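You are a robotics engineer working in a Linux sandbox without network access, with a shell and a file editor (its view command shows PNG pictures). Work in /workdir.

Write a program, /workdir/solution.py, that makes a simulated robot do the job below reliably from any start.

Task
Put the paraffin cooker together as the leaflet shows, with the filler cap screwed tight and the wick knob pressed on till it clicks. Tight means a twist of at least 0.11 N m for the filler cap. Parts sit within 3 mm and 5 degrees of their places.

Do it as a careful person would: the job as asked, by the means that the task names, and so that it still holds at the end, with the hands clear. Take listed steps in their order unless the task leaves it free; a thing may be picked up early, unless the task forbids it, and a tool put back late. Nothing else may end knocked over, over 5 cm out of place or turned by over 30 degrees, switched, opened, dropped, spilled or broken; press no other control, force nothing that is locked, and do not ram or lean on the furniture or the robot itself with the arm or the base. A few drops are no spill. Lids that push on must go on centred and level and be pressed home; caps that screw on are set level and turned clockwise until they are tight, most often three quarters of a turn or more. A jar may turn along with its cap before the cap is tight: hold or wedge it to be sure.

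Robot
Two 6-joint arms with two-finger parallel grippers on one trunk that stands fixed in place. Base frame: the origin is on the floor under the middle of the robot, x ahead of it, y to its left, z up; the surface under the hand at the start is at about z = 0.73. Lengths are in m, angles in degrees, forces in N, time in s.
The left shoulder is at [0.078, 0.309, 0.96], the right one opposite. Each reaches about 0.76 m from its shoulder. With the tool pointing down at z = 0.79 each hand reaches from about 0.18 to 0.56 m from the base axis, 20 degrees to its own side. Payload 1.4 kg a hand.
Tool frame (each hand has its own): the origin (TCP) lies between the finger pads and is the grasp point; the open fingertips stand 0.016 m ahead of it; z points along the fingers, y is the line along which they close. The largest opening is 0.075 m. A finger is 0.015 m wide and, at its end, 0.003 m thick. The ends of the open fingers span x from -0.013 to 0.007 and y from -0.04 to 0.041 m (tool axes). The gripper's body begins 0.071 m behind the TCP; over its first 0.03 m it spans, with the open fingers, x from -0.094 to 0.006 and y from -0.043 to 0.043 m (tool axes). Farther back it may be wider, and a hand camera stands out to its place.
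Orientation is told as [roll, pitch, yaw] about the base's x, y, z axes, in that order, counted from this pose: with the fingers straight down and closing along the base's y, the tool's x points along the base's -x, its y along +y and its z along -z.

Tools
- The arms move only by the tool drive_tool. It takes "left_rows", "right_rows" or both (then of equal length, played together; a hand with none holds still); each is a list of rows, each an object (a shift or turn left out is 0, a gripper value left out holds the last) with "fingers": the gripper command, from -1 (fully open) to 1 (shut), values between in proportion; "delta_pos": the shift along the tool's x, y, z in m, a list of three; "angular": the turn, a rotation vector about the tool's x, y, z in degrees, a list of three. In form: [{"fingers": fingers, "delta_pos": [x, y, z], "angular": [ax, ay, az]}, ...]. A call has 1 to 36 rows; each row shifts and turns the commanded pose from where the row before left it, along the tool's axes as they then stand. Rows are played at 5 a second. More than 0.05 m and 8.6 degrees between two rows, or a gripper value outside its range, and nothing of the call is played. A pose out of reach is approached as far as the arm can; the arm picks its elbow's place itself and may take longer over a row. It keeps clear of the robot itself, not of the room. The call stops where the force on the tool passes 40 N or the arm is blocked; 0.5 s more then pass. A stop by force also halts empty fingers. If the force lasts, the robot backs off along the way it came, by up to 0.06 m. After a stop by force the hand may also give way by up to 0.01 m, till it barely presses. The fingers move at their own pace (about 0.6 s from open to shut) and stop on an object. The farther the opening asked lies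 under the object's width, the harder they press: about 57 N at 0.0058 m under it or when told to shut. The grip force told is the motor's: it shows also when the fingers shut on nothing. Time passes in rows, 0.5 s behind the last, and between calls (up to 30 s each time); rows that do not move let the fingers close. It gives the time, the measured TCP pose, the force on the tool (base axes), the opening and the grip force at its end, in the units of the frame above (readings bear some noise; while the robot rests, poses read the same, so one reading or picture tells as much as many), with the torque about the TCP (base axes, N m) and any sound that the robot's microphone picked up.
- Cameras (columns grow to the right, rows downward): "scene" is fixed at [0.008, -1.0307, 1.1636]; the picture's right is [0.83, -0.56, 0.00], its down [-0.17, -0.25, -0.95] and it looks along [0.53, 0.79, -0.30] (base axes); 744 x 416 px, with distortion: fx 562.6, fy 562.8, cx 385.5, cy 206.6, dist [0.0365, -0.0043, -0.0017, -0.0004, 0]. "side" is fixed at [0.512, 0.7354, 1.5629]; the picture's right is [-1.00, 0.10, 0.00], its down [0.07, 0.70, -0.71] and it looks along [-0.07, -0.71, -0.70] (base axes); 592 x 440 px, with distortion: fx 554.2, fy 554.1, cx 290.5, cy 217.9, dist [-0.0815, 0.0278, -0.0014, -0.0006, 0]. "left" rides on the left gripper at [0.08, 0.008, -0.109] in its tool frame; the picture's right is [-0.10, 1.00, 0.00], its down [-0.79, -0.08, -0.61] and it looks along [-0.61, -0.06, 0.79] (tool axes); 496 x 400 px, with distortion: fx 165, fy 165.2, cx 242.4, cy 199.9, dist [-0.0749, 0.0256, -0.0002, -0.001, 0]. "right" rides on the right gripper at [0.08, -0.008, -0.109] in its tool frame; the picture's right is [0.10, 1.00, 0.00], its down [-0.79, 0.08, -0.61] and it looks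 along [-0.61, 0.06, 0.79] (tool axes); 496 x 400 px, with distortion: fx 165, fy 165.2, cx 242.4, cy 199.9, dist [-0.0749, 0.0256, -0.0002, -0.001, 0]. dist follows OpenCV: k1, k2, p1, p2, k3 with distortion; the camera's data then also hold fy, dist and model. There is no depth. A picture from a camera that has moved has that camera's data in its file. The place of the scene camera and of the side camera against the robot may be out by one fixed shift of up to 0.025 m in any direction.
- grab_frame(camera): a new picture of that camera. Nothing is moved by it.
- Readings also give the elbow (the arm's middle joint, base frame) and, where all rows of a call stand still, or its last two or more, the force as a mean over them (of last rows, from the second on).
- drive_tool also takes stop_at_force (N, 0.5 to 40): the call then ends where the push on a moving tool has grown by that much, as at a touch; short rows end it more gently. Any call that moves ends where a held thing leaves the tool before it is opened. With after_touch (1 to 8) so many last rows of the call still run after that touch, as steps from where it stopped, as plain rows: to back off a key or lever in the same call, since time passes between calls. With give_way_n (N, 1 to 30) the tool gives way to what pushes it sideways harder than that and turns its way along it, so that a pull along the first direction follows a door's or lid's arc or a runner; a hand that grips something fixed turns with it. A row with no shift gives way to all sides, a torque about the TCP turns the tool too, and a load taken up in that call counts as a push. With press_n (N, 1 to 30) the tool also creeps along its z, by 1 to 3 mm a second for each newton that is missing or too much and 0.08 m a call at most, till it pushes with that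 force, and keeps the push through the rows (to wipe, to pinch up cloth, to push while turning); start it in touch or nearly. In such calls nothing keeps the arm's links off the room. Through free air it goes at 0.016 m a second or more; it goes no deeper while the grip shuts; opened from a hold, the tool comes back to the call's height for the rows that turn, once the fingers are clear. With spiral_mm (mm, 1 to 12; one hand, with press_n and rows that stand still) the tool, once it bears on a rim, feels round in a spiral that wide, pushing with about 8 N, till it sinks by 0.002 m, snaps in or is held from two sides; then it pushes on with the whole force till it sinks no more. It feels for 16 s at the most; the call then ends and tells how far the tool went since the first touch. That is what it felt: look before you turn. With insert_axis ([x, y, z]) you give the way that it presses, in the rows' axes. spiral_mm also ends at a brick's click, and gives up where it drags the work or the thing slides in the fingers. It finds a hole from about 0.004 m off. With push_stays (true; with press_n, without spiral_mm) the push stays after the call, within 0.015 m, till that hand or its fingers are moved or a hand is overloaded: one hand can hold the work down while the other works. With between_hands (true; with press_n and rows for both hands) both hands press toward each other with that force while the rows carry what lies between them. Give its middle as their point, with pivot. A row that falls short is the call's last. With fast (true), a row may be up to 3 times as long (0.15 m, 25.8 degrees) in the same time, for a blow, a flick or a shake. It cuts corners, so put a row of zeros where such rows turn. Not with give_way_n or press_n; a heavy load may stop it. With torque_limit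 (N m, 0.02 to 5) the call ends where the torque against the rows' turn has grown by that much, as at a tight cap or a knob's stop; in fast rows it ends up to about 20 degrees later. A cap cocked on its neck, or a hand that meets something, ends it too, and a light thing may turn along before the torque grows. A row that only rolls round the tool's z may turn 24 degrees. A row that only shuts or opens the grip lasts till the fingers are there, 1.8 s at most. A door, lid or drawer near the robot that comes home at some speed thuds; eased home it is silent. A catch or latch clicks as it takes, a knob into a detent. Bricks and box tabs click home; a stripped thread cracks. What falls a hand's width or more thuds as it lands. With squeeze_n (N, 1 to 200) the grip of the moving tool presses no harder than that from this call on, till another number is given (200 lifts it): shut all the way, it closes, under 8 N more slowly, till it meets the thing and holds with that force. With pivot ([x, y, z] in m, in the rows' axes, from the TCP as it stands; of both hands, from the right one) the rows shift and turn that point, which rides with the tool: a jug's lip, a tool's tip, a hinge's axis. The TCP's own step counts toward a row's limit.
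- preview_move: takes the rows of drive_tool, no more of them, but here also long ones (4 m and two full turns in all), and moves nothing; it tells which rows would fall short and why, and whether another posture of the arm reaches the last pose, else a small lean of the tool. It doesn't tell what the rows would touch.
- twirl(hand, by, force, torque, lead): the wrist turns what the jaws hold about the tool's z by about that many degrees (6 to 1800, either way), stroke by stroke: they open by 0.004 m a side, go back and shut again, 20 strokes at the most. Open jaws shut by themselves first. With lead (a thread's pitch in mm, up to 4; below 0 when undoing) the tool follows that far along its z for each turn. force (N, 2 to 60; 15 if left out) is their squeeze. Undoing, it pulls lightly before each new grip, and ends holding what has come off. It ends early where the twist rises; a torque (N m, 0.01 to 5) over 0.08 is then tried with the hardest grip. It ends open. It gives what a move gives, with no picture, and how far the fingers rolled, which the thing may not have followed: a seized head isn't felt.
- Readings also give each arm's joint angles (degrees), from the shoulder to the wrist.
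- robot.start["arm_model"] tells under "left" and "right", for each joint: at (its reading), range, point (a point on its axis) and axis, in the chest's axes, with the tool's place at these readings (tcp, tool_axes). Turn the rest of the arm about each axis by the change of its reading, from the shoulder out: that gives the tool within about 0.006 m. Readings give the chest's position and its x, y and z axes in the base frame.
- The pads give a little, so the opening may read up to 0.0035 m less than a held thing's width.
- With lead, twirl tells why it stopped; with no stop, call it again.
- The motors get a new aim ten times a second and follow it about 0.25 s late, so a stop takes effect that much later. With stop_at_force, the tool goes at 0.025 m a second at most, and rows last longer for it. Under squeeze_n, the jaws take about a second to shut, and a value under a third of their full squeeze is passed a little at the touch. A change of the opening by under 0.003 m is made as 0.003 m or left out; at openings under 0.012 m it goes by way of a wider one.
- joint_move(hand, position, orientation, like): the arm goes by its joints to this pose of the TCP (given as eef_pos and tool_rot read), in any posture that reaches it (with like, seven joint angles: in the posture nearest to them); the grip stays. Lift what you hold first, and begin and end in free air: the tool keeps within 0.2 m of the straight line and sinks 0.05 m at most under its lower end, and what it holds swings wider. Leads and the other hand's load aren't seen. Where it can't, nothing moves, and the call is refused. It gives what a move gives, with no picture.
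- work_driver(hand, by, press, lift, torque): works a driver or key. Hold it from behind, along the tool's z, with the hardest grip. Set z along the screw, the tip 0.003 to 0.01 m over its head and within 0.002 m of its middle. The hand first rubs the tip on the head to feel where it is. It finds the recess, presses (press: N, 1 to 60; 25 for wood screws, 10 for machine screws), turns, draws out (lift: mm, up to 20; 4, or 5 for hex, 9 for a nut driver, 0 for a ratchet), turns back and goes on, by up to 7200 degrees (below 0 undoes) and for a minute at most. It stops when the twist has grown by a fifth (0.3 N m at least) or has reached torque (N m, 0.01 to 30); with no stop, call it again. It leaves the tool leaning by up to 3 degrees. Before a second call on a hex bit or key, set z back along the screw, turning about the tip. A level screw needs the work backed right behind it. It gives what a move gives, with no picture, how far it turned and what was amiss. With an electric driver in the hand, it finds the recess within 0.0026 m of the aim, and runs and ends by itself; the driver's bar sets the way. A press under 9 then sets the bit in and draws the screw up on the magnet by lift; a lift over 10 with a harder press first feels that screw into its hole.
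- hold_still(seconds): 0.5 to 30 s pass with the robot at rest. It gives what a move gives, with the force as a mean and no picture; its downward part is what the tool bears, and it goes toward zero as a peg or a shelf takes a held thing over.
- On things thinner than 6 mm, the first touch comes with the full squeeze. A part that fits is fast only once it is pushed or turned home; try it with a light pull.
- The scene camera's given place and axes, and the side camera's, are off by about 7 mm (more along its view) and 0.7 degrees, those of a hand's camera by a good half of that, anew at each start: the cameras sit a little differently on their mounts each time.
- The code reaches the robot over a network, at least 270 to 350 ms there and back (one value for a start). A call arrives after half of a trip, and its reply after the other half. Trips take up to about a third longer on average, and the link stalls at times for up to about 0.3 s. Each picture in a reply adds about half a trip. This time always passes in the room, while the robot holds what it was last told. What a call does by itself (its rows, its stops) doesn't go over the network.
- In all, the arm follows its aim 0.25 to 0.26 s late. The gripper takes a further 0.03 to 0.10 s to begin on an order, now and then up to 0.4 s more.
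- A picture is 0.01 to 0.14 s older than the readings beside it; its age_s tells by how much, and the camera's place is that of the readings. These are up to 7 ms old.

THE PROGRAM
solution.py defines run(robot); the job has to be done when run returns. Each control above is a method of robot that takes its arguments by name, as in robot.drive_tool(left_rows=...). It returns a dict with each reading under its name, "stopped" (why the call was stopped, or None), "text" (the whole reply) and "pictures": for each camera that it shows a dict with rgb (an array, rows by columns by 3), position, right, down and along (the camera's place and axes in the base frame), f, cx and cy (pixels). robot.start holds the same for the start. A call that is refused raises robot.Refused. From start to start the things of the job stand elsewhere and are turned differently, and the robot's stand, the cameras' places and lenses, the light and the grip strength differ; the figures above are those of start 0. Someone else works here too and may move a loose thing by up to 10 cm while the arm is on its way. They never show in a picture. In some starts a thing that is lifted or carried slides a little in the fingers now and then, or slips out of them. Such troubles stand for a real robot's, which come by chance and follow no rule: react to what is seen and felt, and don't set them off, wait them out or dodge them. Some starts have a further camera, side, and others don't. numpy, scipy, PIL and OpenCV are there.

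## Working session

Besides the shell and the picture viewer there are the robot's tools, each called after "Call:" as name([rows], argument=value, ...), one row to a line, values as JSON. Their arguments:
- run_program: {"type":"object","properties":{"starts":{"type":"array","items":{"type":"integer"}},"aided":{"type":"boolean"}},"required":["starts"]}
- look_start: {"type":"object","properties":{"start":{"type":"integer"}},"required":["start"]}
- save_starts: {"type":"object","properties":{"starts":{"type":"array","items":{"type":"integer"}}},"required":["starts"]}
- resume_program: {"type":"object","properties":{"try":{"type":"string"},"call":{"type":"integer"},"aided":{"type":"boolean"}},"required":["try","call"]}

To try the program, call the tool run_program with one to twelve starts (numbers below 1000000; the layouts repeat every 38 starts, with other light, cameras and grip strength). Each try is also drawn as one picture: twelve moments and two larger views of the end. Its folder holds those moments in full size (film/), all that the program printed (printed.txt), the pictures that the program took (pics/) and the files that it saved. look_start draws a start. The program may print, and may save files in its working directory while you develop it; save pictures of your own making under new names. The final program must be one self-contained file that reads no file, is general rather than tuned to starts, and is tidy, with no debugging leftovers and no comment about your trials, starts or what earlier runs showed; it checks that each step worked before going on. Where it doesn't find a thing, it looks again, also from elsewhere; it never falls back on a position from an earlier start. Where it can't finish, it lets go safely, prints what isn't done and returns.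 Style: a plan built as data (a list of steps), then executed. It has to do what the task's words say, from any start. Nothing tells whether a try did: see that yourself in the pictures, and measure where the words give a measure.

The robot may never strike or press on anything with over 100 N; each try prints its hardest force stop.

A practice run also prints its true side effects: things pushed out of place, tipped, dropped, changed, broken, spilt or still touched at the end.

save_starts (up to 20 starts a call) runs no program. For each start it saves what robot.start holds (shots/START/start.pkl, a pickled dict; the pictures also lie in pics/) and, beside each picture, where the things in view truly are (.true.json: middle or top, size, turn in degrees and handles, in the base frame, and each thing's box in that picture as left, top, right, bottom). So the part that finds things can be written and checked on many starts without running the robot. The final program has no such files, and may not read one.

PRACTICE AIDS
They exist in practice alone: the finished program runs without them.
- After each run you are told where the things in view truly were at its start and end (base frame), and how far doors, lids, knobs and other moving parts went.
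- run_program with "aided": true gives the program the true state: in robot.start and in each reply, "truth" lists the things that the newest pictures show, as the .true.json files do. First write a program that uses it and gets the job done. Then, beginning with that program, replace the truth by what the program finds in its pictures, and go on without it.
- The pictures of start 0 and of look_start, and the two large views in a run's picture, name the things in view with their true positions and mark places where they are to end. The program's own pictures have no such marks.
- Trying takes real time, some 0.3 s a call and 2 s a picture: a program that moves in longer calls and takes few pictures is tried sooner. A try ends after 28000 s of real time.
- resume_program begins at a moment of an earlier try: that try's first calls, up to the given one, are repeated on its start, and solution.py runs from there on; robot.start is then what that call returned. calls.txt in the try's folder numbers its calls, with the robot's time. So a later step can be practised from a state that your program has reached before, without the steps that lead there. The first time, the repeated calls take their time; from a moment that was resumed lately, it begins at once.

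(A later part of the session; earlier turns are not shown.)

View /workdir/v/a.png

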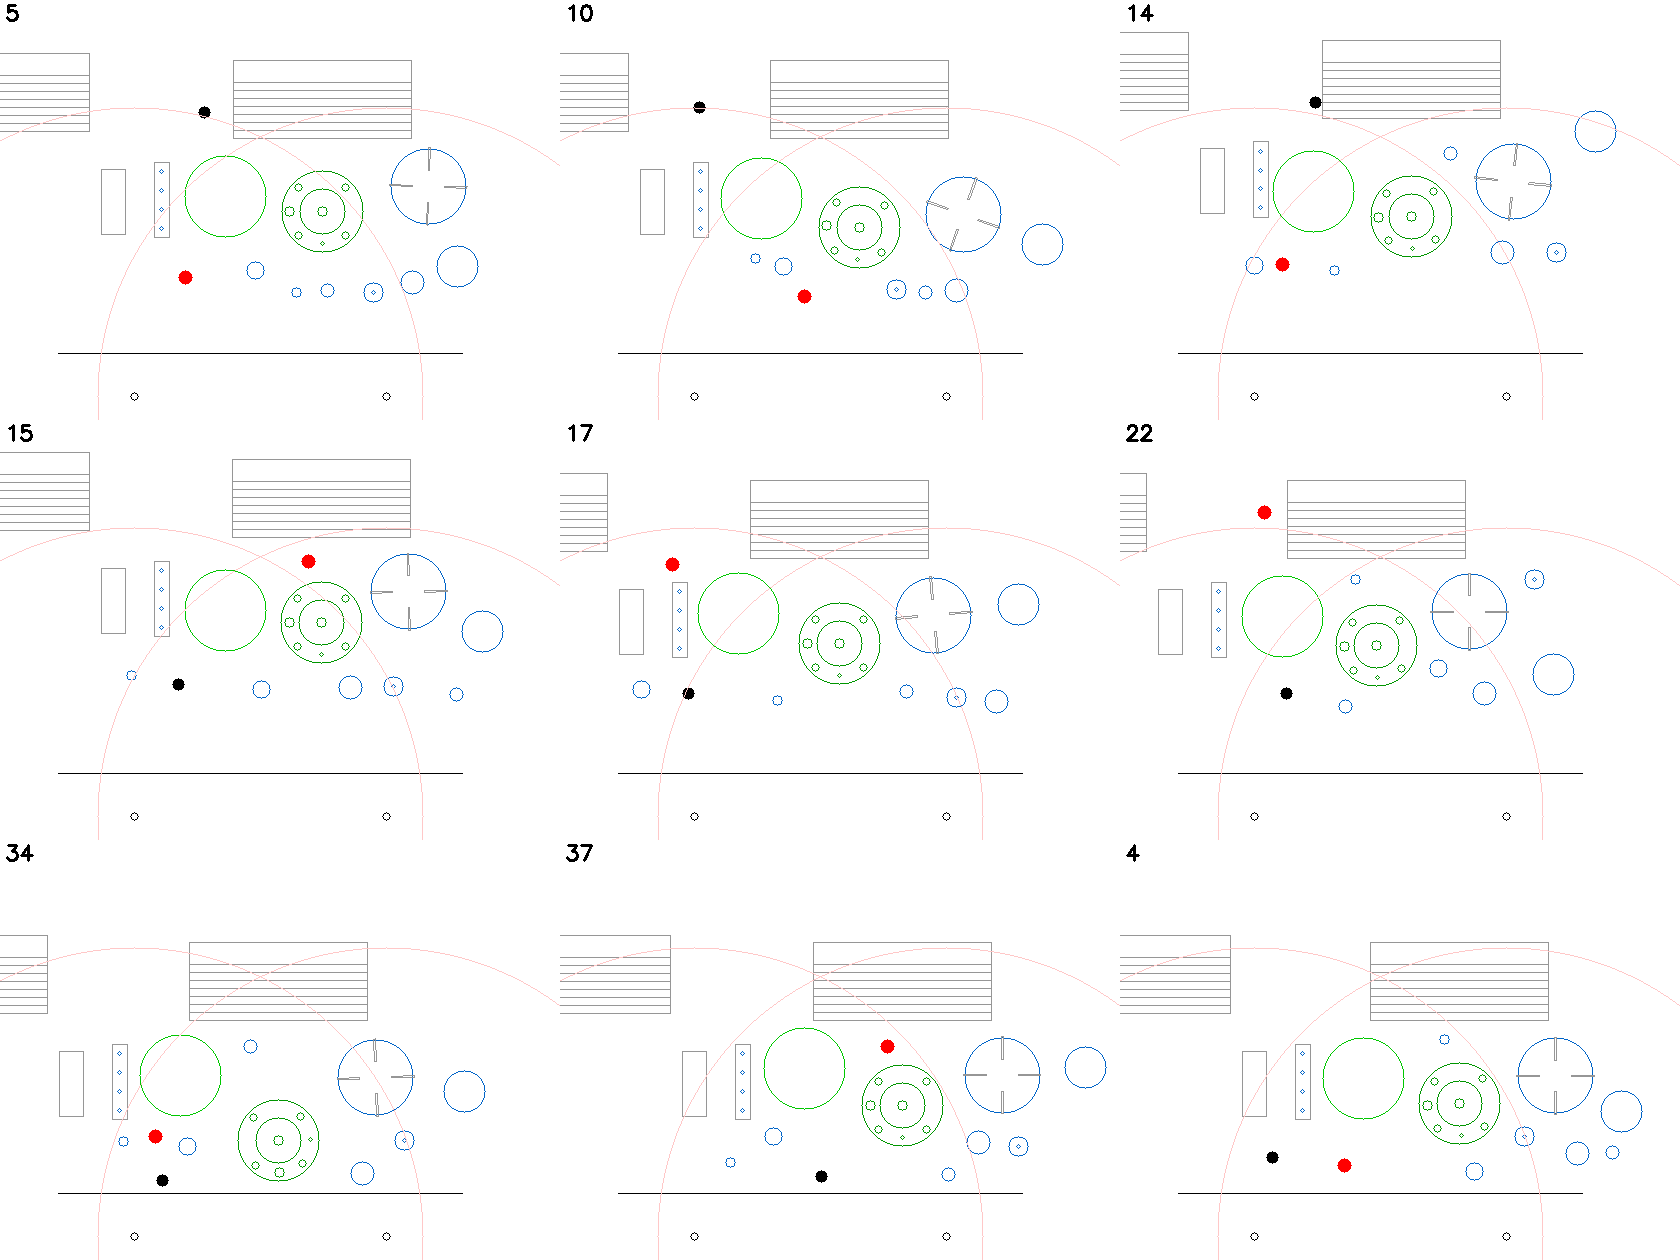

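```bash
cd /workdir && ls && wc -l src/*.py && cat build.sh && cat src/geom.py src/shape.py
```

```text
__pycache__
ba.py
build.sh
capinfo.py
dev.py
dev2.py
fake.py
fd.py
fitshape.py
mont.py
pics
plan.py
rebuild.py
rect.py
relinfo.py
runs
sec.sh
shots
show.py
solution.py
src
src_old
start0
swell.py
t1.py
t10.py
t11.py
t12.py
t13.py
t14.py
t15.py
t16.py
t17.py
t18.py
t19.py
t2.py
t20.py
t21.py
t22.py
t23.py
t3.py
t4.py
t5.py
t6.py
t7.py
t8.py
t9.py
tools_layout.py
v
   114 src/arm.py
    93 src/devlog.py
   102 src/find.py
    89 src/geom.py
    48 src/hand.py
   242 src/job.py
    75 src/kin0.py
   252 src/motion.py
   125 src/parts.py
   242 src/scene.py
   108 src/shape.py
    28 src/t_cal.py
    28 src/t_ctl.py
   298 src/track.py
    79 src/view.py
   276 src/work.py
    92 src/x1.py
    26 src/x2.py
  2317 total
#!/bin/bash
# build.sh [dev tails...]
cd /workdir/src; M="geom.py shape.py view.py hand.py parts.py arm.py track.py motion.py find.py scene.py work.py job.py"
for f in "$@"; do M="$M $f.py"; done
cat $M > ../solution.py; python3 -m py_compile ../solution.py
"""Assembles a paraffin cooker with two arms, steering by the hand cameras."""
import collections
import itertools

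import cv2
import numpy as np
from scipy.spatial import ConvexHull
from scipy.spatial.distance import cdist

# --------------------------------------------------------------------------- geometry

DEG = np.pi / 180
MM = 1e-3
TABLE = 0.73
UP = np.array([0.0, 0.0, 1.0])


def rot_x(a):
    c, s = np.cos(a), np.sin(a)
    return np.array([[1, 0, 0], [0, c, -s], [0, s, c]])


def rot_y(a):
    c, s = np.cos(a), np.sin(a)
    return np.array([[c, 0, s], [0, 1, 0], [-s, 0, c]])


def rot_z(a):
    c, s = np.cos(a), np.sin(a)
    return np.array([[c, -s, 0], [s, c, 0], [0, 0, 1]])


def rot_of(vector):
    return cv2.Rodrigues(np.array(vector, float))[0]


def vector_of(R):
    v = np.array([R[2, 1] - R[1, 2], R[0, 2] - R[2, 0], R[1, 0] - R[0, 1]]) / 2
    s, c = np.linalg.norm(v), (np.trace(R) - 1) / 2
    if s < 1e-6:
        return v if c > 0 else cv2.Rodrigues(np.array(R, float))[0].ravel()
    return v / s * np.arctan2(s, c)


def frame(p=(0, 0, 0), R=None):
    T = np.eye(4)
    T[:3, 3] = p
    if R is not None:
        T[:3, :3] = R
    return T


def inverse(T):
    return frame(-T[:3, :3].T @ T[:3, 3], T[:3, :3].T)


def apply(T, points):
    return np.asarray(points, float) @ T[:3, :3].T + T[:3, 3]


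def nudge(x):
    """The frame for a shift x[:3] and a turn x[3:]."""
    return frame(x[:3], rot_of(x[3:]))


def shifted(T, by):
    return frame(T[:3, 3] + by, T[:3, :3])


def unit(v):
    return v / (np.linalg.norm(v, axis=-1, keepdims=True) + 1e-12)


def wrap(a, period=2 * np.pi):
    return (a + period / 2) % period - period / 2


def angle_between(a, b):
    return np.arctan2(np.linalg.norm(np.cross(a, b)), np.dot(a, b))


def heading(T):
    return np.arctan2(T[1, 0], T[0, 0])


def turned(T, by):
    return T @ frame(R=rot_z(by))


# --------------------------------------------------------------------------- shapes

# Colour directions along which a material stands out from what lies behind it.
ANY, GREEN, RED, DARK, LIGHT, BRASS = range(6)
TINTS = np.array([[0, 0, 0], [-1.0, 0.9, 0.1], [0.7, -1.0, 0.0], [-0.58, -0.58, -0.58],
                  [0.58, 0.58, 0.58], [0.6, 0.3, -1.0]])


class Lathe:
    """A solid of revolution about an upright axis through `at`.

    The profile (r, z in mm) runs from the bottom outward, up and back in. `marks` has a letter
    for each corner: 's' is an edge where it is on the outline, 'c' is one wherever it is seen,
    '.' is none. A capital makes the outline of the face that follows an edge too, as does '|'.
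    """

    def __init__(self, profile, marks, tint=ANY, at=(0, 0)):
        self.rz = np.array(profile, float) * MM
        self.marks, self.tint = marks, tint
        self.at = np.array([at[0], at[1], 0.0]) * MM
        step = np.diff(self.rz, axis=0)
        self.normals = unit(np.c_[step[:, 1], -step[:, 0]])

    def edges(self, eye, spacing):
        """Points, tangents, outward directions and tints of the edges for an eye."""
        e, out = eye - self.at, []
        far, bearing = np.hypot(e[0], e[1]), np.arctan2(e[1], e[0])
        last = len(self.normals) - 1
        for i, ((r, z), mark) in enumerate(zip(self.rz, self.marks)):
            n0, n1 = self.normals[max(i - 1, 0)], self.normals[min(i, last)]
            if mark in 'sScC':
                count = int(np.clip(2 * np.pi * r / spacing, 14, 110))
                a = (np.arange(count) + 0.5) * 2 * np.pi / count
                radial = np.c_[np.cos(a), np.sin(a), 0 * a]
                dr, dz = radial @ e - r, e[2] - z
                outline = (n0[0] * dr + n0[1] * dz > 0) != (n1[0] * dr + n1[1] * dz > 0)
                keep = outline | (mark in 'cC')
                n = unit(n0 + n1)
                out.append(np.c_[self.at + radial * r + UP * z, -np.sin(a), np.cos(a), 0 * a,
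                                 radial * n[0] + UP * n[1], outline * self.tint][keep])
            if mark in 'SC|' and i <= last and abs(n1[0]) > 0.2:
                cosine = (r - n1[1] * (e[2] - z) / n1[0]) / max(far, 1e-9)
                if abs(cosine) < 0.98:
                    r1, z1 = self.rz[i + 1]
                    count = int(np.clip(np.hypot(r1 - r, z1 - z) / spacing, 2, 30))
                    t = ((np.arange(count) + 0.5) / count)[:, None]
                    for a in (bearing + np.arccos(cosine), bearing - np.arccos(cosine)):
                        radial = np.array([np.cos(a), np.sin(a), 0])
                        start, run = self.at + radial * r + UP * z, radial * (r1 - r) + UP * (z1 - z)
                        rest = np.r_[unit(run), radial * n1[0] + UP * n1[1], self.tint]
                        out.append(np.c_[start + t * run, np.tile(rest, (count, 1))])
        return out

    def first_hit(self, start, run):
        """For each ray start + t * run, the least t > 0 at which it meets the solid."""
        p = start - self.at
        (r0, z0), (dr, dz) = self.rz[:-1].T, np.diff(self.rz, axis=0).T
        dz = np.where(np.abs(dz) < 2e-5, 2e-5, dz)
        k0, k1 = dz * r0 + dr * (p[:, 2:] - z0), dr * run[:, 2:]
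        a = dz ** 2 * (run[:, :2] ** 2).sum(1)[:, None] - k1 ** 2
        b = dz ** 2 * (p[:, :2] * run[:, :2]).sum(1)[:, None] - k0 * k1
        c = dz ** 2 * (p[:, :2] ** 2).sum(1)[:, None] - k0 ** 2
        best = np.full(len(p), np.inf)
        with np.errstate(invalid='ignore', divide='ignore'):
            root = np.sqrt(b * b - a * c)
            for t in ((-b - root) / a, (-b + root) / a):
                s = (p[:, 2:] + t * run[:, 2:] - z0) / dz
                best = np.minimum(best, np.where((t > 0) & (s >= 0) & (s <= 1), t, np.inf).min(1))
        return best


class Block:
    """A convex solid, given by its corners in mm; `lines` are pairs of corners that show as edges."""

    def __init__(self, corners, lines=(), tint=ANY):
        self.corners = np.array(corners, float) * MM
        self.planes = np.unique(ConvexHull(self.corners).equations.round(7), axis=0)
        self.lines, self.tint = lines, tint

    def edges(self, eye, spacing):
        out = []
        for i, j in self.lines:
            a, b = self.corners[i], self.corners[j]
            faces = self.planes[np.abs(self.planes @ np.r_[(a + b) / 2, 1]) < 1e-5]
            facing = faces @ np.r_[eye, 1] > 0
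            if facing.any() and not facing.all():
                count = int(np.clip(np.linalg.norm(b - a) / spacing, 2, 30))
                t = ((np.arange(count) + 0.5) / count)[:, None]
                rest = np.r_[unit(b - a), unit(faces[:, :3].sum(0)), self.tint]
                out.append(np.c_[a + t * (b - a), np.tile(rest, (count, 1))])
        return out

    def first_hit(self, start, run, grow=0.0):
        height = start @ self.planes[:, :3].T + self.planes[:, 3] - grow
        slope = run @ self.planes[:, :3].T
        t = -height / np.where(np.abs(slope) < 1e-12, 1e-12, slope)
        enter = np.maximum(np.where(slope < 0, t, -np.inf).max(1), 0)
        leave = np.where(slope >= 0, t, np.inf).min(1)
        return np.where(enter < leave, enter, np.inf)


def box(low, high, turn=0.0, tint=ANY, shows=True):
    corners = np.array([(x, y, z) for x in (low[0], high[0]) for y in (low[1], high[1])
                        for z in (low[2], high[2])], float)
    lines = [(i, i | bit) for i in range(8) for bit in (1, 2, 4) if not i & bit]
    return Block(corners @ rot_z(turn).T, lines if shows else (), tint)
```

```bash
cd /workdir && cat src/view.py src/hand.py src/parts.py
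```

```text
# --------------------------------------------------------------------------- pictures

def sample(image, uv):
    flat = uv.reshape(-1, 2).astype(np.float32)
    count = len(flat)
    flat = np.r_[flat, np.zeros((-count % 512 or 512, 2), np.float32)].reshape(-1, 512, 2)
    values = cv2.remap(image, flat, None, cv2.INTER_LINEAR, borderMode=cv2.BORDER_REPLICATE)
    return values.reshape(-1, image.shape[2])[:count].reshape(uv.shape[:-1] + image.shape[2:])


class Picture:
    """One camera picture with its lens; points are given in the camera's frame."""

    def __init__(self, data):
        self.rgb = np.asarray(data['rgb'], np.float32)
        self.smooth = cv2.GaussianBlur(self.rgb, (0, 0), 0.6)
        self.focal = np.array([data['f'], data.get('fy', data['f'])], float)
        self.centre = np.array([data['cx'], data['cy']], float)
        self.dist = np.array(data.get('dist', [0] * 5), float)
        u, _, vt = np.linalg.svd(np.array([data['right'], data['down'], data['along']], float).T)
        self.told = frame(data['position'], u @ vt)

    def project(self, X):
        z = np.maximum(X[..., 2], 1e-3)
        x, y = X[..., 0] / z, X[..., 1] / z
        k1, k2, p1, p2, k3 = self.dist
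        r = x * x + y * y
        q = np.minimum(r, 4.5)
        k = 1 + q * (k1 + q * (k2 + q * k3))
        return np.stack([x * k + 2 * p1 * x * y + p2 * (r + 2 * x * x),
                         y * k + p1 * (r + 2 * y * y) + 2 * p2 * x * y], -1) * self.focal + self.centre

    def inside(self, uv, margin=4):
        rows, columns = self.rgb.shape[:2]
        return ((uv >= margin) & (uv < [columns - 1 - margin, rows - 1 - margin])).all(-1)

    def sample(self, uv):
        return sample(self.smooth, uv)

    def across(self, X, tangent, outward):
        """Picture places of edge points and the edges' outward normals there."""
        uv = self.project(X)
        t = unit(self.project(X + 1e-4 * tangent) - uv)
        n = np.stack([t[..., 1], -t[..., 0]], -1)
        side = ((self.project(X + 1e-4 * outward) - uv) * n).sum(-1, keepdims=True)
        return uv, np.where(side < 0, -n, n)

    def contrast(self, uv, normal, tint, offsets):
        """How strong an edge of the right colour is at each offset along the normals."""
        steps = np.r_[offsets[0] - 0.5, offsets, offsets[-1] + 0.5]
        places = uv[:, None] + normal[:, None] * steps[:, None]
        along = 0.8 * np.c_[-normal[:, 1], normal[:, 0]][:, None]
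        values = (self.sample(places + along) + self.sample(places - along)) / 2
        return edge_strength(values[:, :-2] - values[:, 2:], tint[:, None])


def edge_strength(step, tint):
    """The part of a colour step (inside less outside) that speaks for an edge of this tint."""
    return np.where(tint == ANY, np.linalg.norm(step, axis=-1), (step * TINTS[tint]).sum(-1) * 1.5)


def hidden(solids, points, eye):
    """Which points the solids hide from the eye; all in the solids' frame."""
    run = eye - points
    out = np.zeros(len(points), bool)
    for solid in solids:
        out |= solid.first_hit(points, run) < 1
    return out


def edge_points(solids, eye, spacing):
    """The edge points of a shape that the shape itself leaves in view."""
    rows = [r for solid in solids for r in solid.edges(eye, spacing)]
    if not rows:
        return np.zeros((0, 10))
    E = np.concatenate(rows)
    return E[~hidden(solids, E[:, :3] + 0.4 * MM * E[:, 6:9], eye)]


# --------------------------------------------------------------------------- the hand's shape

WIDEST = 0.075
# Cuts through a finger, in mm in the tool frame: z, least x, thickness.
FINGER = np.array([(16, -11, 3), (0, -24, 6), (-20, -37, 11), (-40, -57, 19), (-59, -92, 25), (-71, -92, 25)])
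FINGER_FRONT = 7
PINCH = np.array([-1.0, 0.0, 6.0]) * MM


def hand_blocks(opening):
    """Convex pieces of the gripper in the tool frame, for telling what it hides."""
    blocks = [box((-94, -45, -101), (8, 45, -60), shows=False),
              box((-80, -31, -230), (-13, 31, -101), shows=False)]
    for side in (-1, 1):
        for pair in zip(FINGER, FINGER[1:]):
            blocks.append(Block([(x, side * (opening / MM / 2 + y), z) for z, back, thick in pair
                                 for x in (back, FINGER_FRONT) for y in (0, thick)]))
    return blocks


def hand_balls(opening):
    """Balls (x, y, z, radius) that fill the fingers, the gripper's body, the wrist and the camera."""
    balls = []
    for z in (14.5, 11, 7, 2, -4, -11, -19, -28, -38, -50, -62):
        back, thick = (np.interp(-z, -FINGER[:, 0], FINGER[:, k]) for k in (1, 2))
        r = thick / 2
        for x in np.linspace(back + r, FINGER_FRONT - r, int(np.clip((FINGER_FRONT - back) / thick, 2, 4))):
            balls += [(x, side * (opening / MM / 2 + r), z, r) for side in (-1, 1)]
    balls += [(x, y, z, 15) for x in (-81, -56, -31, -6) for y in (-32, 0, 32) for z in (-74, -89)]
    balls += [(-46, 0, z, 37) for z in (-120, -150, -180, -210)]
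    balls += [(x, 0, -122, 10) for x in (10, 30, 50)] + [(87, y, -118, 17) for y in (-8, 8)]
    return np.array(balls, float) * MM


def finger_edges():
    """Points on the outline of the open fingers, as the hand's camera sees it."""
    heights = np.array([16.4, 8, 0, -10, -20, -30, -40])
    inner = np.c_[[-10.5, -18.3, -24.1, -30.2, -36.4, -42.6], np.full(6, 39.1), heights[:6]]
    outer = np.c_[[5.7, 5.7, 6.1, 5.9, 6.7, 6.4, 6.9], [40.8, 42.3, 43.5, 45.2, 48.3, 53.1, 56.5], heights]
    rows = []
    for side in (-1, 1):
        for line, outward in ((inner * [1, side, 1], -side), (outer * [1, side, 1], side)):
            for a, b in zip(line, line[1:]):
                rows += [np.r_[(a + t * (b - a)) * MM, unit(b - a), 0, outward, 0, DARK] for t in (0.25, 0.75)]
        rows.append(np.r_[np.array([5.7, 40 * side, 16.4]) * MM, 0, 1, 0, 0, 0, 1, DARK])
    return np.array(rows)


# --------------------------------------------------------------------------- the parts

class Grip:
    """A way to hold a part; lengths in mm.

    The fingers, `width` apart, reach down to `tip` over the part's foot. They pinch at `ahead` and
    `aside` of its axis, seen along the hand's heading, and stand off by `gap` while they are open.
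    """

    def __init__(self, width, tip, gap=9, ahead=0, aside=0, square=False):
        self.width, self.tip = width * MM, tip * MM
        self.opening = min((width + 2 * gap) * MM, WIDEST)
        self.offset = np.array([ahead, aside, 0]) * MM
        self.square = square
        self.release = max(width + 8, 13) * MM

    def holds(self, opening):
        return max(self.width - 0.005, 0.001) < opening < self.width + 0.003

    def tool(self, foot, yaw, lean):
        """The tool's frame for this grip on an upright part."""
        R = attitude(yaw, lean)
        corners = np.array([(FINGER_FRONT, 0, 16), (FINGER[0, 1], 0, 16)]) * MM
        height = self.tip - ((corners - PINCH) @ R[2]).min()
        return frame(foot + rot_z(yaw) @ self.offset + height * UP - R @ PINCH, R)


class Kind:
    """What one sort of thing looks like, what room it takes and how it is held.

    `spots` are points (x, y, z, tint) of a telling colour. `bulk` lists upright rings (x, y, inner
    radius, outer radius, foot, top) and `slabs` boxes (least corner, greatest corner), all in mm.
    `keyed` things repeat only every quarter turn.
    """

    def __init__(self, radius, height, solids, spots=(), bulk=None, slabs=(), grips=(), keyed=False):
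        self.radius, self.height = radius * MM, height * MM
        self.solids, self.grips, self.keyed = solids, grips, keyed
        self.spots = np.reshape(spots, (-1, 4)) * [MM, MM, MM, 1]
        self.middle = UP * self.height / 2
        self.solid = not slabs
        self.size = np.hypot(self.radius, self.height / 2) * 1.05
        rings = [(0, 0, 0, radius, 0, height)] if bulk is None else bulk
        rows = [(x, y, (z0 + z1) / 2, (r1 - r0) / 2 if r0 else r1, 1e4, (z1 - z0) / 2, (r1 + r0) / 2 if r0 else 0)
                for x, y, r0, r1, z0, z1 in rings]
        rows += [(*np.add(low, high) / 2, *np.subtract(high, low) / 2, -1) for low, high in slabs]
        self.bulk = np.array(rows, float) * MM
        self.core = self.bulk[:, :3] + np.maximum(self.bulk[:, 6:], 0) * [1, 0, 0]
        self.balls = MM * np.array([spot for z in np.linspace(0, height, 2 + int(height / 40))
                                    for spot in ring(radius, z, 0, int(np.clip(radius / 2.5, 6, 28)))])


def ring(radius, height, value, count=6, at=(0, 0)):
    return [(at[0] + radius * np.cos(a), at[1] + radius * np.sin(a), height, value)
            for a in np.arange(count) * 2 * np.pi / count]


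def tube(inner, outer, height):
    return Lathe([(inner, 0), (outer, 0), (outer, height), (inner, height), (inner, 0)], '.Scc.')


def puck(radius, height, tint):
    return Lathe([(0, 0.3), (radius, 0.3), (radius, height - 0.4), (0, height - 0.4)], '.Ss.', tint)


def rod(at=(0, 0), foot=0):
    return Lathe(np.add([(0, 0), (4, 0), (6, 2), (6, 123), (4, 125), (0, 125)], (0, foot)), '.sS.s.', ANY, at)


NECK, SPINDLE = (0, 76.9), (-76.9, 0)
SOCKETS = [(56.55 * x, 56.55 * y) for x in (1, -1) for y in (1, -1)]
IN_SOCKET = (80, 75, 49.5)
RACK_HOLES, RACK_FLOOR = [(x, 0) for x in (-67.5, -22.5, 22.5, 67.5)], 6

GREEN_RING = Kind(99, 50, [], ring(80, 38, GREEN, 16))
BARE_TANK = Kind(99, 86, [
    Lathe([(0, 0), (88, 0), (95.8, 6), (99.2, 22), (97.3, 41.6), (92.7, 51.4), (50, 53), (50, 64.5)],
          '..ssss..', GREEN),
    Lathe([(50, 64.5), (54.8, 64.5), (54.8, 74.8), (52, 74.8), (52, 68), (26.5, 68), (26.5, 73.5), (23.6, 73.5),
           (23.6, 52), (17.9, 52), (17.9, 72.2), (13.2, 72.2), (13.2, 82.7), (0, 82.7)], '..c....c..c.s.')])
TANK = Kind(99, 86, [
    *BARE_TANK.solids,
    Lathe([(12.4, 50), (12.4, 78.4), (9.4, 78.4), (9.4, 50)], '|cc.', ANY, NECK),
    Lathe([(6.6, 50), (6.6, 70.3), (2.2, 70.3), (2.2, 86), (0, 86)], '|c|s.', ANY, SPINDLE),
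    *(Lathe([(9.6, 50), (9.6, 75), (6.3, 75), (6.3, 50)], '|cc.', ANY, at) for at in SOCKETS)],
    spots=ring(8, 66, BRASS, 6, NECK) + ring(3, 62, BRASS, 3, SPINDLE),
    bulk=[(0, 0, 0, 99, 0, 53), (0, 0, 0, 55, 0, 75), (0, 0, 0, 14, 0, 83), (*NECK, 0, 12.5, 0, 79),
          (*SPINDLE, 0, 6.6, 0, 86), *((*at, 0, 9.6, 0, 75) for at in SOCKETS)], keyed=True)
STRAINER = Kind(12, 32, [Lathe([(0, 0.4), (8.4, 0.4), (8.4, 22), (11.7, 22), (11.7, 32), (7, 32), (7, 3), (0, 3)],
                               '.S.Scc..')], ring(9, 31, LIGHT), grips=[Grip(24, 22.5)])
KNOB = Kind(15, 19, [puck(14.4, 19, ANY)], ring(9, 15, DARK), grips=[Grip(30, 4)])
CAP = Kind(17, 23, [puck(16.7, 23, RED)], ring(11, 19, RED), grips=[Grip(34, 5)])
CARRIER = Kind(22.6, 38, [Lathe([(18.2, 0), (22.6, 0), (22.6, 23), (22.6, 38), (18.2, 38), (18.2, 0)], '.SCcc.')],
               ring(20.4, 37, LIGHT), grips=[Grip(45, 27)])
INNER_TUBE = Kind(18, 85, [tube(14.6, 17.8, 85)], ring(12, 70, DARK), grips=[Grip(36, 50)])
OUTER_TUBE = Kind(30, 84, [tube(26.8, 29.9, 84)], ring(24, 70, DARK), grips=[Grip(60, 52)])
JACKET = Kind(50, 94, [tube(47.2, 49.9, 94.2)], bulk=[(0, 0, 47, 50, 0, 94)],
              grips=[Grip(3, 72, gap=6, aside=y) for y in (-48.5, 48.5)])
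SPREADER = Kind(24, 27, [Lathe([(0, 0), (13, 0), (13, 10.4), (23.5, 10.4), (23.5, 12.4), (6.2, 12.4), (6.2, 26.5),
                                (0, 26.5)], '...ss|c.')], ring(16, 12, BRASS),
                bulk=[(0, 0, 0, 24, 0, 12.5), (0, 0, 0, 6, 0, 27)], grips=[Grip(12, 15)])
LEG = Kind(6, 125, [rod()], grips=[Grip(12, 98)])
TOP = Kind(99, 28, [Lathe([(55.7, 11.6), (98.5, 11.6), (98.5, 28.5), (96, 28.5), (96, 15), (55.7, 15), (55.7, 11.6)],
                          'sSs..s.', GREEN)], ring(77, 15, GREEN, 12),
           bulk=[(0, 0, 55, 99, 0, 15), (0, 0, 95, 99, 0, 28)],
           grips=[Grip(44, 4, aside=y) for y in (-77, 77)], keyed=True)
TOP_SOCKETS = Kind(90, 12, [Lathe([(0, 0), (9.6, 0), (9.6, 11.6)], '.S.', GREEN, at) for at in SOCKETS])
POT_STAND = Kind(92.5, 30, [Lathe([(84.5, 0), (92.5, 0), (92.5, 7), (84.5, 7), (84.5, 0)], 'ssss.', DARK),
                            *(box((38, -2, 7), (92, 2, 30), k * np.pi / 2, DARK) for k in range(4))],
                 ring(88.5, 4, DARK, 12), bulk=[(0, 0, 84, 92.5, 0, 7)],
                 slabs=[((38, -2, 0), (92, 2, 30)), ((-92, -2, 0), (-38, 2, 30)),
                        ((-2, 38, 0), (2, 92, 30)), ((-2, -92, 0), (2, -38, 30))],
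                 grips=[Grip(4, 8, ahead=x, square=True) for x in (-55, 50)], keyed=True)
RACK = Kind(92, 28, [box((-89, -17, 0), (89, 17, 28))], bulk=[], slabs=[((-90, -18, 0), (90, 18, 29))], keyed=True)
FULL_RACK = Kind(92, 131, [*RACK.solids, *(rod(at, RACK_FLOOR) for at in RACK_HOLES)], keyed=True)
PACK = Kind(80, 36, [box((-75, -27.5, 0), (75, 27.5, 36))], [(x, y, 34, BRASS) for x in (-60, 0, 60) for y in (-21, 21)],
            bulk=[], slabs=[((-77, -29, 0), (77, 29, 38))], keyed=True)
LEAFLET = Kind(225, 262, [Block([(x + dx, y, z) for dx in (0, 2) for y in (-210, 210) for x, z in ((-74, 4), (74, 261))],
                                [(0, 1), (0, 2), (1, 3), (2, 3)], LIGHT)],
               [(x, y, z, LIGHT) for x, z in ((-69, 13), (-30, 80), (69, 252)) for y in (-200, 200)], bulk=[],
               slabs=[((-76 + 19 * k, -212, 0), (110, 212, 37 + 33 * k)) for k in range(8)], keyed=True)
ROBOT_STAND = Kind(1, 1, [], bulk=[(60, y, 0, 68, 0, 270) for y in (-300, 300)],
                   slabs=[((-120, -480, 0), (163, 480, 152))])
```

```bash
cd /workdir && cat src/arm.py src/track.py
```

```text
# --------------------------------------------------------------------------- the arms

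UPPER, FORE, LINK, NOSE, OFFSET, BEND = 0.264, 0.2523, 0.074, 0.1664, 0.044, 13.76 * DEG
DOWN = np.diag([-1.0, 1.0, -1.0])
LOWEST = np.array([-140, -80, 22, -85, -84, -113]) * DEG
HIGHEST = np.array([140, 115, 170, 85, 84, 113]) * DEG


def attitude(yaw, lean):
    """The tool's axes, fingers closing on a level line and leaning away from the camera."""
    return rot_z(yaw) @ rot_y(-lean) @ DOWN


def tool_yaw(T):
    return np.arctan2(-T[0, 1], T[1, 1])


class Arm:
    """Kinematics of one arm, and its errors as the tracker has estimated them.

    `errors` holds the joints' offsets (6), the base's shift and turn (6), the give of four joints
    under their load (4), the camera's seat (6) and what is left over in the present pose (6).
    """

    SPREAD = np.r_[np.array([1.5, 1.2, 1.2, 2.5, 2.0, 1.5]) * DEG, 0.013, 0.006, 0.003,
                   np.array([0.7, 1.0, 1.2]) * DEG, np.array([0.1, 0.2, 0.5, 0.3]) * DEG,
                   0.0025, 0.003, 0.006, np.full(3, 0.4 * DEG), np.full(3, 0.0006), np.full(3, 0.2 * DEG)]
    SEAT, REST = slice(16, 22), slice(22, 28)

    def __init__(self, name):
        self.name = name
        self.side = 1 if name == 'left' else -1
        self.base = np.array([0.06, 0.3 * self.side, 0.96])
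        self.errors = np.zeros(28)
        self.errors[12:16] = np.array([0.03, 0.12, 0.5, 0.3]) * DEG
        self.slots = self.mount = self.reading = self.seen_at = None
        self.opening = 0.075

    def chain(self, q):
        """The tool's frame and the places of shoulder, elbow and the two wrist joints."""
        A = rot_z(q[0])
        joints = [self.base + 0.02 * A[:, 0]]
        for a, length in ((q[1], UPPER), (q[1] + q[2] - BEND, FORE), (q[1] + q[2] + q[3], LINK)):
            joints.append(joints[-1] + length * (np.sin(a) * A[:, 0] + np.cos(a) * UP))
        R = A @ rot_y(q[1] + q[2] + q[3] - np.pi) @ rot_x(q[4]) @ DOWN @ rot_z(q[5])
        return frame(joints[-1] + NOSE * R[:, 2] + OFFSET * R[:, 0], R), np.array(joints)

    def solve(self, T):
        """Joint angles for a tool frame, and their least room to a limit (below 0: out of reach)."""
        R = T[:3, :3]
        w = T[:3, 3] - NOSE * R[:, 2] - OFFSET * R[:, 0] - self.base
        bearing = np.arctan2(w[1], w[0])
        local = rot_z(-bearing) @ R
        sway = np.arcsin(np.clip(local[1, 2], -1, 1))
        pitch = np.arctan2(local[0, 2], local[2, 2]) % (2 * np.pi)
        M = (rot_y(pitch - np.pi) @ rot_x(sway) @ DOWN).T @ local
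        r, z = np.hypot(w[0], w[1]) - 0.02 - LINK * np.sin(pitch), w[2] - LINK * np.cos(pitch)
        cosine = (r * r + z * z - UPPER ** 2 - FORE ** 2) / (2 * UPPER * FORE)
        fold = np.arccos(np.clip(cosine, -1, 1))
        lift = np.arctan2(r, z) - np.arctan2(FORE * np.sin(fold), UPPER + FORE * np.cos(fold))
        q = np.array([bearing, lift, fold + BEND, pitch - lift - fold - BEND, sway, np.arctan2(M[1, 0], M[0, 0])])
        return q, self.room(q) - max(abs(cosine) - 1, 0) * 10

    @staticmethod
    def room(q):
        """The least angle to a joint's limit; near full stretch the elbow's counts for less."""
        return min(((q - LOWEST) * [1, 1, 0.3, 1, 1, 1]).min(), (HIGHEST - q).min())

    def footing(self, errors):
        return frame(self.base) @ nudge(errors[6:12]) @ frame(-self.base)

    def actual(self, reading, errors=None):
        """Where the tool truly is when it reads so."""
        e = self.errors if errors is None else errors
        q = self.solve(reading)[0]
        tool, joints = self.chain(q)
        centres = np.r_[(joints[:-1] + joints[1:]) / 2, [joints[3], apply(tool, (-0.04, 0, -0.09))]]
        weights = -9.81 * np.array([1.5, 1.0, 0.45, 0.4, 0.7])[:, None] * UP
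        across = rot_z(q[0])[:, 1]
        axes = (across, across, across, rot_z(q[0]) @ rot_y(q[1] + q[2] + q[3] - np.pi)[:, 0])
        load = np.array([np.cross(centres[j:] - joints[j], weights[j:]).sum(0) @ axes[j] for j in range(4)])
        bent = q + e[:6] + np.r_[0, e[12:16] * (load - [8.0, 5.0, 0.4, 0.0]), 0]
        return self.footing(e) @ self.chain(bent)[0] @ inverse(tool) @ reading @ nudge(e[self.REST])

    def reading_for(self, T):
        """What the tool has to read in order to be truly at T."""
        reading = T
        for _ in range(3):
            reading = reading @ inverse(self.actual(reading)) @ T
        return reading

    def posture(self, T):
        """Roughly the joint readings that put the tool truly at T, and their room to the limits."""
        q, room = self.solve(inverse(self.footing(self.errors)) @ T)
        q = q - self.errors[:6]
        return q, room if room < -5 * DEG else min(self.room(q), room + 5 * DEG)

    def balls(self, q, load):
        """Balls that fill the forearm and `load` (given in the tool frame) at these joint readings."""
        tool, joints = self.chain(q + self.errors[:6])
        links = [joints[1], (joints[1] + joints[2]) / 2, joints[2], joints[3]]
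        places = apply(self.footing(self.errors), np.r_[apply(tool, load[:, :3]), links])
        return np.c_[places, np.r_[load[:, 3], np.full(4, 0.045)]]

    @property
    def tool(self):
        return self.actual(self.reading)

    @property
    def eye(self):
        """The camera's frame in the tool's."""
        return self.mount @ nudge(self.errors[self.SEAT])


# --------------------------------------------------------------------------- tracking

def adjoint(T):
    R, (x, y, z) = T[:3, :3], T[:3, 3]
    return np.block([[R, np.array([[0, -z, y], [z, 0, -x], [-y, x, 0]]) @ R], [np.zeros((3, 3)), R]])


def twist(T):
    return np.r_[T[:3, 3], vector_of(T[:3, :3])]


def spread_of(sideways, upward, tilt, turn):
    """Standard deviations of a pose, from mm and degrees."""
    return np.array([sideways * MM, sideways * MM, upward * MM, tilt * DEG, tilt * DEG, turn * DEG])


class Thing:
    """A rigid thing; its pose is told in its parent: an arm's tool, another thing, or the base."""

    def __init__(self, name, kind):
        self.name, self.kind = name, kind
        self.parent = self.pose = self.slots = None
        self.lost = True

    def lose(self):
        """From now on the pose only tells where the thing was last."""
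        self.parent, self.pose, self.lost = None, self.world, True

    @property
    def world(self):
        if self.parent is None:
            return self.pose
        return (self.parent.tool if isinstance(self.parent, Arm) else self.parent.world) @ self.pose

    @property
    def place(self):
        return self.world[:3, 3]


class Shot:
    """A hand camera's picture with the readings that go with it."""

    def __init__(self, arm, data):
        self.arm, self.picture = arm, Picture(data)
        if arm.mount is None:
            arm.mount = inverse(arm.reading) @ self.picture.told
        self.reading = arm.reading = self.picture.told @ inverse(arm.mount)
        self.blocks = hand_blocks(arm.opening)

    @property
    def camera(self):
        return self.arm.actual(self.reading) @ self.arm.eye

    def blocked(self, X, grow=0.003):
        """Which points (camera frame) are out of the picture or behind the gripper."""
        out = ~self.picture.inside(self.picture.project(X), 5) | (X[:, 2] < 0.42 * np.linalg.norm(X, axis=1))
        eye = self.arm.eye
        points = apply(eye, X)
        near = np.flatnonzero(~out & (points[:, 0] - eye[0, 3] < -0.45 * (points[:, 2] - eye[2, 3])))
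        for block in self.blocks if len(near) else ():
            out[near] |= block.first_hit(points[near], eye[:3, 3] - points[near], grow) < 1
        return out


class Fit:
    """How a shape's edges sit in one picture: a correction to its pose, and how well they agree."""

    def __init__(self, shift, information=None, pull=None, quality=0.0, count=0):
        self.shift, self.information, self.pull = shift, information, pull
        self.quality, self.count = quality, count


def edge_offsets(picture, uv, normal, tint, width):
    """How far along its normal each edge point finds its edge, and how surely."""
    reach = max(2, round(2.5 * width))
    offsets = np.arange(-reach, reach + 0.01, 0.5)
    strength = picture.contrast(uv, normal, tint, offsets)
    a, b, c = strength[:, :-2], strength[:, 1:-1], strength[:, 2:]
    peak = np.where((b > a) & (b >= c) & (b > 5), b, 0)
    place = offsets[1:-1] + np.clip(0.25 * (a - c) / np.minimum(a - 2 * b + c, -1e-6), -0.3, 0.3)
    weight = peak / (peak + 15) * np.exp(-place ** 2 / (2 * width ** 2)) * peak / (peak.max(1, keepdims=True) + 1e-6)
    total = weight.sum(1)
    return (weight * place).sum(1) / (total + 1e-9), total / (total + 0.25)


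def fit_edges(picture, pose, points_for, prior, middle):
    """Moves a pose (camera frame) onto the picture's edges, as far as its covariance allows."""
    def in_picture(E, T):
        X = apply(T, E[:, :3])
        uv, normal = picture.across(X, E[:, 3:6] @ T[:3, :3].T, E[:, 6:9] @ T[:3, :3].T)
        return X, uv, normal

    def motion(P, T):
        ways = np.concatenate([np.tile(np.eye(3), (len(P), 1, 1)), np.cross(np.eye(3)[None], P[:, None])], 1)
        X = apply(T, P)
        return (picture.project(X[:, None] + 1e-5 * ways @ T[:3, :3].T) - picture.project(X)[:, None]) / 1e-5

    shift = np.zeros(6)
    E = points_for(pose)
    if len(E) < 10:
        return Fit(shift, count=len(E))
    G = motion(np.array([middle]), pose)[0].T
    wander = G @ prior @ G.T
    sigma = np.sqrt(np.linalg.eigvalsh(wander)[1])
    left = prior
    if sigma > 0.9:
        steps = np.arange(-1, 1.01, 1 / np.clip(np.ceil(3.5 * sigma), 4, 24)) * min(3.5 * sigma, 36)
        moves = np.stack(np.meshgrid(steps, steps), -1).reshape(-1, 2)
        some = E[::len(E) // 120 + 1]
        _, uv, normal = in_picture(some, pose)
        at = uv + moves[:, None]
        strength = edge_strength(picture.sample(at - 1.3 * normal) - picture.sample(at + 1.3 * normal),
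                                 some[None, :, 9].astype(int))
        cost = (moves @ np.linalg.inv(wander + np.eye(2)) * moves).sum(1)
        gain = prior @ G.T @ np.linalg.inv(wander + 0.05 * np.eye(2))
        shift = gain @ moves[np.argmax((strength / (np.abs(strength) + 25)).mean(1) - 0.006 * cost)]
        left = prior - gain @ G @ prior
    ways = motion(E[:, :3], pose)
    width = np.clip(np.sqrt(np.einsum('nik,ij,njk->n', ways, left, ways).mean()), 1.3, 4.0)
    stiffness = np.linalg.inv(prior)
    widths = np.r_[np.geomspace(width, 0.8, int(4 + 2 * width)), 0.8, 0.8]
    for i, width in enumerate(widths):
        T = pose @ nudge(shift)
        if i % 4 == 0:
            E = points_for(T)
            if len(E) < 10:
                return Fit(shift, count=len(E))
        _, uv, normal = in_picture(E, T)
        offset, weight = edge_offsets(picture, uv, normal, E[:, 9].astype(int), width)
        # Blur swells or shrinks an outline as a whole, so that is fitted along with the pose.
        J = np.c_[(motion(E[:, :3], T) * normal[:, None]).sum(-1), np.ones(len(E))]
        H, g = J.T @ (J * weight[:, None]), J.T @ (weight * offset)
        swell = H[6, 6] + 1 / 0.3 ** 2
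        information = H[:6, :6] - np.outer(H[:6, 6], H[:6, 6]) / swell
        pull = g[:6] - H[:6, 6] * g[6] / swell + information @ shift
        shift = np.linalg.solve(information + stiffness, pull)
    return Fit(shift, information, pull, weight.mean(), len(E))


class Tracker:
    """A Kalman filter over the arms' errors and the poses of the things."""

    def __init__(self, arms, things):
        self.arms, self.things = arms, things
        used = 0
        for item in [*arms, *things]:
            size = 28 if isinstance(item, Arm) else 6
            item.slots = slice(used, used + size)
            used += size
        self.cov = np.zeros((used, used))
        for arm in arms:
            self.reset(arm.slots, Arm.SPREAD)

    def reset(self, slots, spread):
        self.cov[slots, :] = 0
        self.cov[:, slots] = 0
        self.cov[slots, slots] = np.diag(spread ** 2)

    def state(self):
        return (self.cov.copy(), [arm.errors.copy() for arm in self.arms],
                [(thing.parent, thing.pose, thing.lost) for thing in self.things])

    def restore(self, state):
        self.cov = state[0].copy()
        for arm, errors in zip(self.arms, state[1]):
            arm.errors = errors.copy()
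        for thing, known in zip(self.things, state[2]):
            thing.parent, thing.pose, thing.lost = known

    def put(self, thing, parent, pose, spread):
        thing.parent, thing.pose, thing.lost = parent, pose, False
        self.reset(thing.slots, spread)

    def loosen(self, thing, spread, about=(0, 0, 0)):
        A = adjoint(frame(about))
        self.cov[thing.slots, thing.slots] += A @ np.diag(spread ** 2) @ A.T

    def loosen_along(self, thing, shift):
        self.cov[thing.slots, thing.slots][:3, :3] += np.outer(shift, shift)

    def turn(self, thing, by):
        """Turns a thing's frame about its axis, keeping what is known about where it stands."""
        thing.pose, A = turned(thing.pose, by), np.eye(len(self.cov))
        A[thing.slots, thing.slots] = adjoint(frame(R=rot_z(-by)))
        self.cov = A @ self.cov @ A.T

    def known(self):
        return [thing for thing in self.things if not thing.lost]

    def arrive(self, arm, reading):
        """Forgets the arm's leftover error, the more the farther it has moved."""
        if arm.seen_at is not None:
            moved = twist(inverse(arm.seen_at) @ reading)
            keep = np.exp(-np.linalg.norm(moved[:3]) / 0.12 - np.linalg.norm(moved[3:]) / 0.4) * 0.97
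            rest = slice(arm.slots.stop - 6, arm.slots.stop)
            arm.errors[Arm.REST] *= keep
            self.cov[rest, :] *= keep
            self.cov[:, rest] *= keep
            self.cov[rest, rest] += np.diag(Arm.SPREAD[Arm.REST] ** 2) * (1 - keep ** 2)
        arm.seen_at = reading

    def sensitivity(self, item, reading=None):
        """How the state moves a tool or a thing, in its own frame."""
        J = np.zeros((6, len(self.cov)))
        if isinstance(item, Arm):
            reading = item.reading if reading is None else reading
            back = inverse(item.actual(reading))
            for k in range(16):
                errors = item.errors.copy()
                errors[k] += 1e-5
                J[:, item.slots.start + k] = twist(back @ item.actual(reading, errors)) / 1e-5
            J[:, item.slots.stop - 6:item.slots.stop] = np.eye(6)
            return J
        if item.parent is not None:
            J += adjoint(inverse(item.pose)) @ self.sensitivity(item.parent)
        J[:, item.slots] += np.eye(6)
        return J

    def correct(self, J, information, pull):
        """Takes in a measurement of J @ state, given by its information and information * value."""
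        PJ = self.cov @ J.T
        gain = PJ @ np.linalg.inv(np.eye(len(J)) + information @ J @ PJ)
        step = gain @ pull
        self.cov = self.cov - gain @ information @ PJ.T
        self.cov = (self.cov + self.cov.T) / 2
        for arm in self.arms:
            arm.errors = arm.errors + step[arm.slots]
        for thing in self.known():
            thing.pose = thing.pose @ nudge(step[thing.slots])

    def reparent(self, thing, parent):
        """Leaves a thing where it is but lets it go with another parent from now on."""
        world, J = thing.world, self.sensitivity(thing)
        thing.parent, thing.pose = parent, np.eye(4)
        thing.pose = inverse(thing.world) @ world
        if parent is not None:
            J -= adjoint(inverse(thing.pose)) @ self.sensitivity(parent)
        A = np.eye(len(self.cov))
        A[thing.slots] = J
        self.cov = A @ self.cov @ A.T

    def covered(self, camera, X, but):
        """Which points (camera frame) lie behind other things."""
        out = np.zeros(len(X), bool)
        for other in self.known():
            if other is not but:
                T = inverse(other.world) @ camera
                points, eye = apply(T, X), T[:3, 3]
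                run = eye - points
                t = np.clip(((other.kind.middle - points) * run).sum(1) / (run * run).sum(1), 0, 1)
                near = np.linalg.norm(points + t[:, None] * run - other.kind.middle, axis=1) < other.kind.size
                if near.any():
                    out[near] |= hidden(other.kind.solids, points[near] + 0.003 * run[near], eye)
        return out

    def points_in_view(self, shot, thing, pose, camera):
        eye = inverse(pose)[:3, 3]
        E = edge_points(thing.kind.solids, eye, 2.5 * np.linalg.norm(eye - thing.kind.middle) / shot.picture.focal[0])
        E = E[~shot.blocked(apply(pose, E[:, :3]), 0.001 if thing.parent is shot.arm else 0.003)]
        return E[~self.covered(camera, apply(pose, E[:, :3] + 0.4 * MM * E[:, 6:9]), thing)]

    def measure(self, shot, thing, slack=None):
        """Fits a thing to a picture without changing the state."""
        arm, camera = shot.arm, shot.camera
        pose = inverse(camera) @ thing.world
        seen = adjoint(inverse(arm.eye)) @ self.sensitivity(arm, shot.reading)
        seen[:, arm.slots.start + 16:arm.slots.start + 22] += np.eye(6)
        J = self.sensitivity(thing) - adjoint(inverse(pose)) @ seen
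        A = adjoint(frame(thing.kind.middle))
        floor = A @ np.diag(spread_of(0.12, 0.2, 0.15, 0.15) ** 2) @ A.T
        prior = J @ self.cov @ J.T + floor + (0 if slack is None else A @ np.diag(slack ** 2) @ A.T)
        fit = fit_edges(shot.picture, pose, lambda T: self.points_in_view(shot, thing, T, camera),
                        prior, thing.kind.middle)
        fit.J, fit.floor = J, floor
        fit.surprise = np.sqrt(fit.shift @ np.linalg.solve(prior, fit.shift))
        return fit

    def accept(self, fit):
        blunt = np.linalg.inv(np.eye(6) + fit.information @ fit.floor)
        self.correct(fit.J, blunt @ fit.information, blunt @ fit.pull)

    def constrain(self, row, change, spread):
        """Takes in that `row` @ state has to change by this much."""
        self.correct(row[None], np.array([[spread ** -2]]), np.array([change / spread ** 2]))

    def seat_camera(self, shot):
        """Learns how the camera sits on the hand from the outline of the open fingers."""
        arm, E = shot.arm, finger_edges()
        J = np.zeros((6, len(self.cov)))
        J[:, arm.slots.start + 16:arm.slots.start + 22] = -adjoint(arm.eye)
        floor = np.diag(spread_of(0.5, 0.7, 0.3, 0.3) ** 2)
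        fit = fit_edges(shot.picture, inverse(arm.eye), lambda T: E, J @ self.cov @ J.T + floor, np.zeros(3))
        fit.J, fit.floor = J, floor
        if fit.quality > 0.5:
            self.accept(fit)
        return fit.quality > 0.5
```

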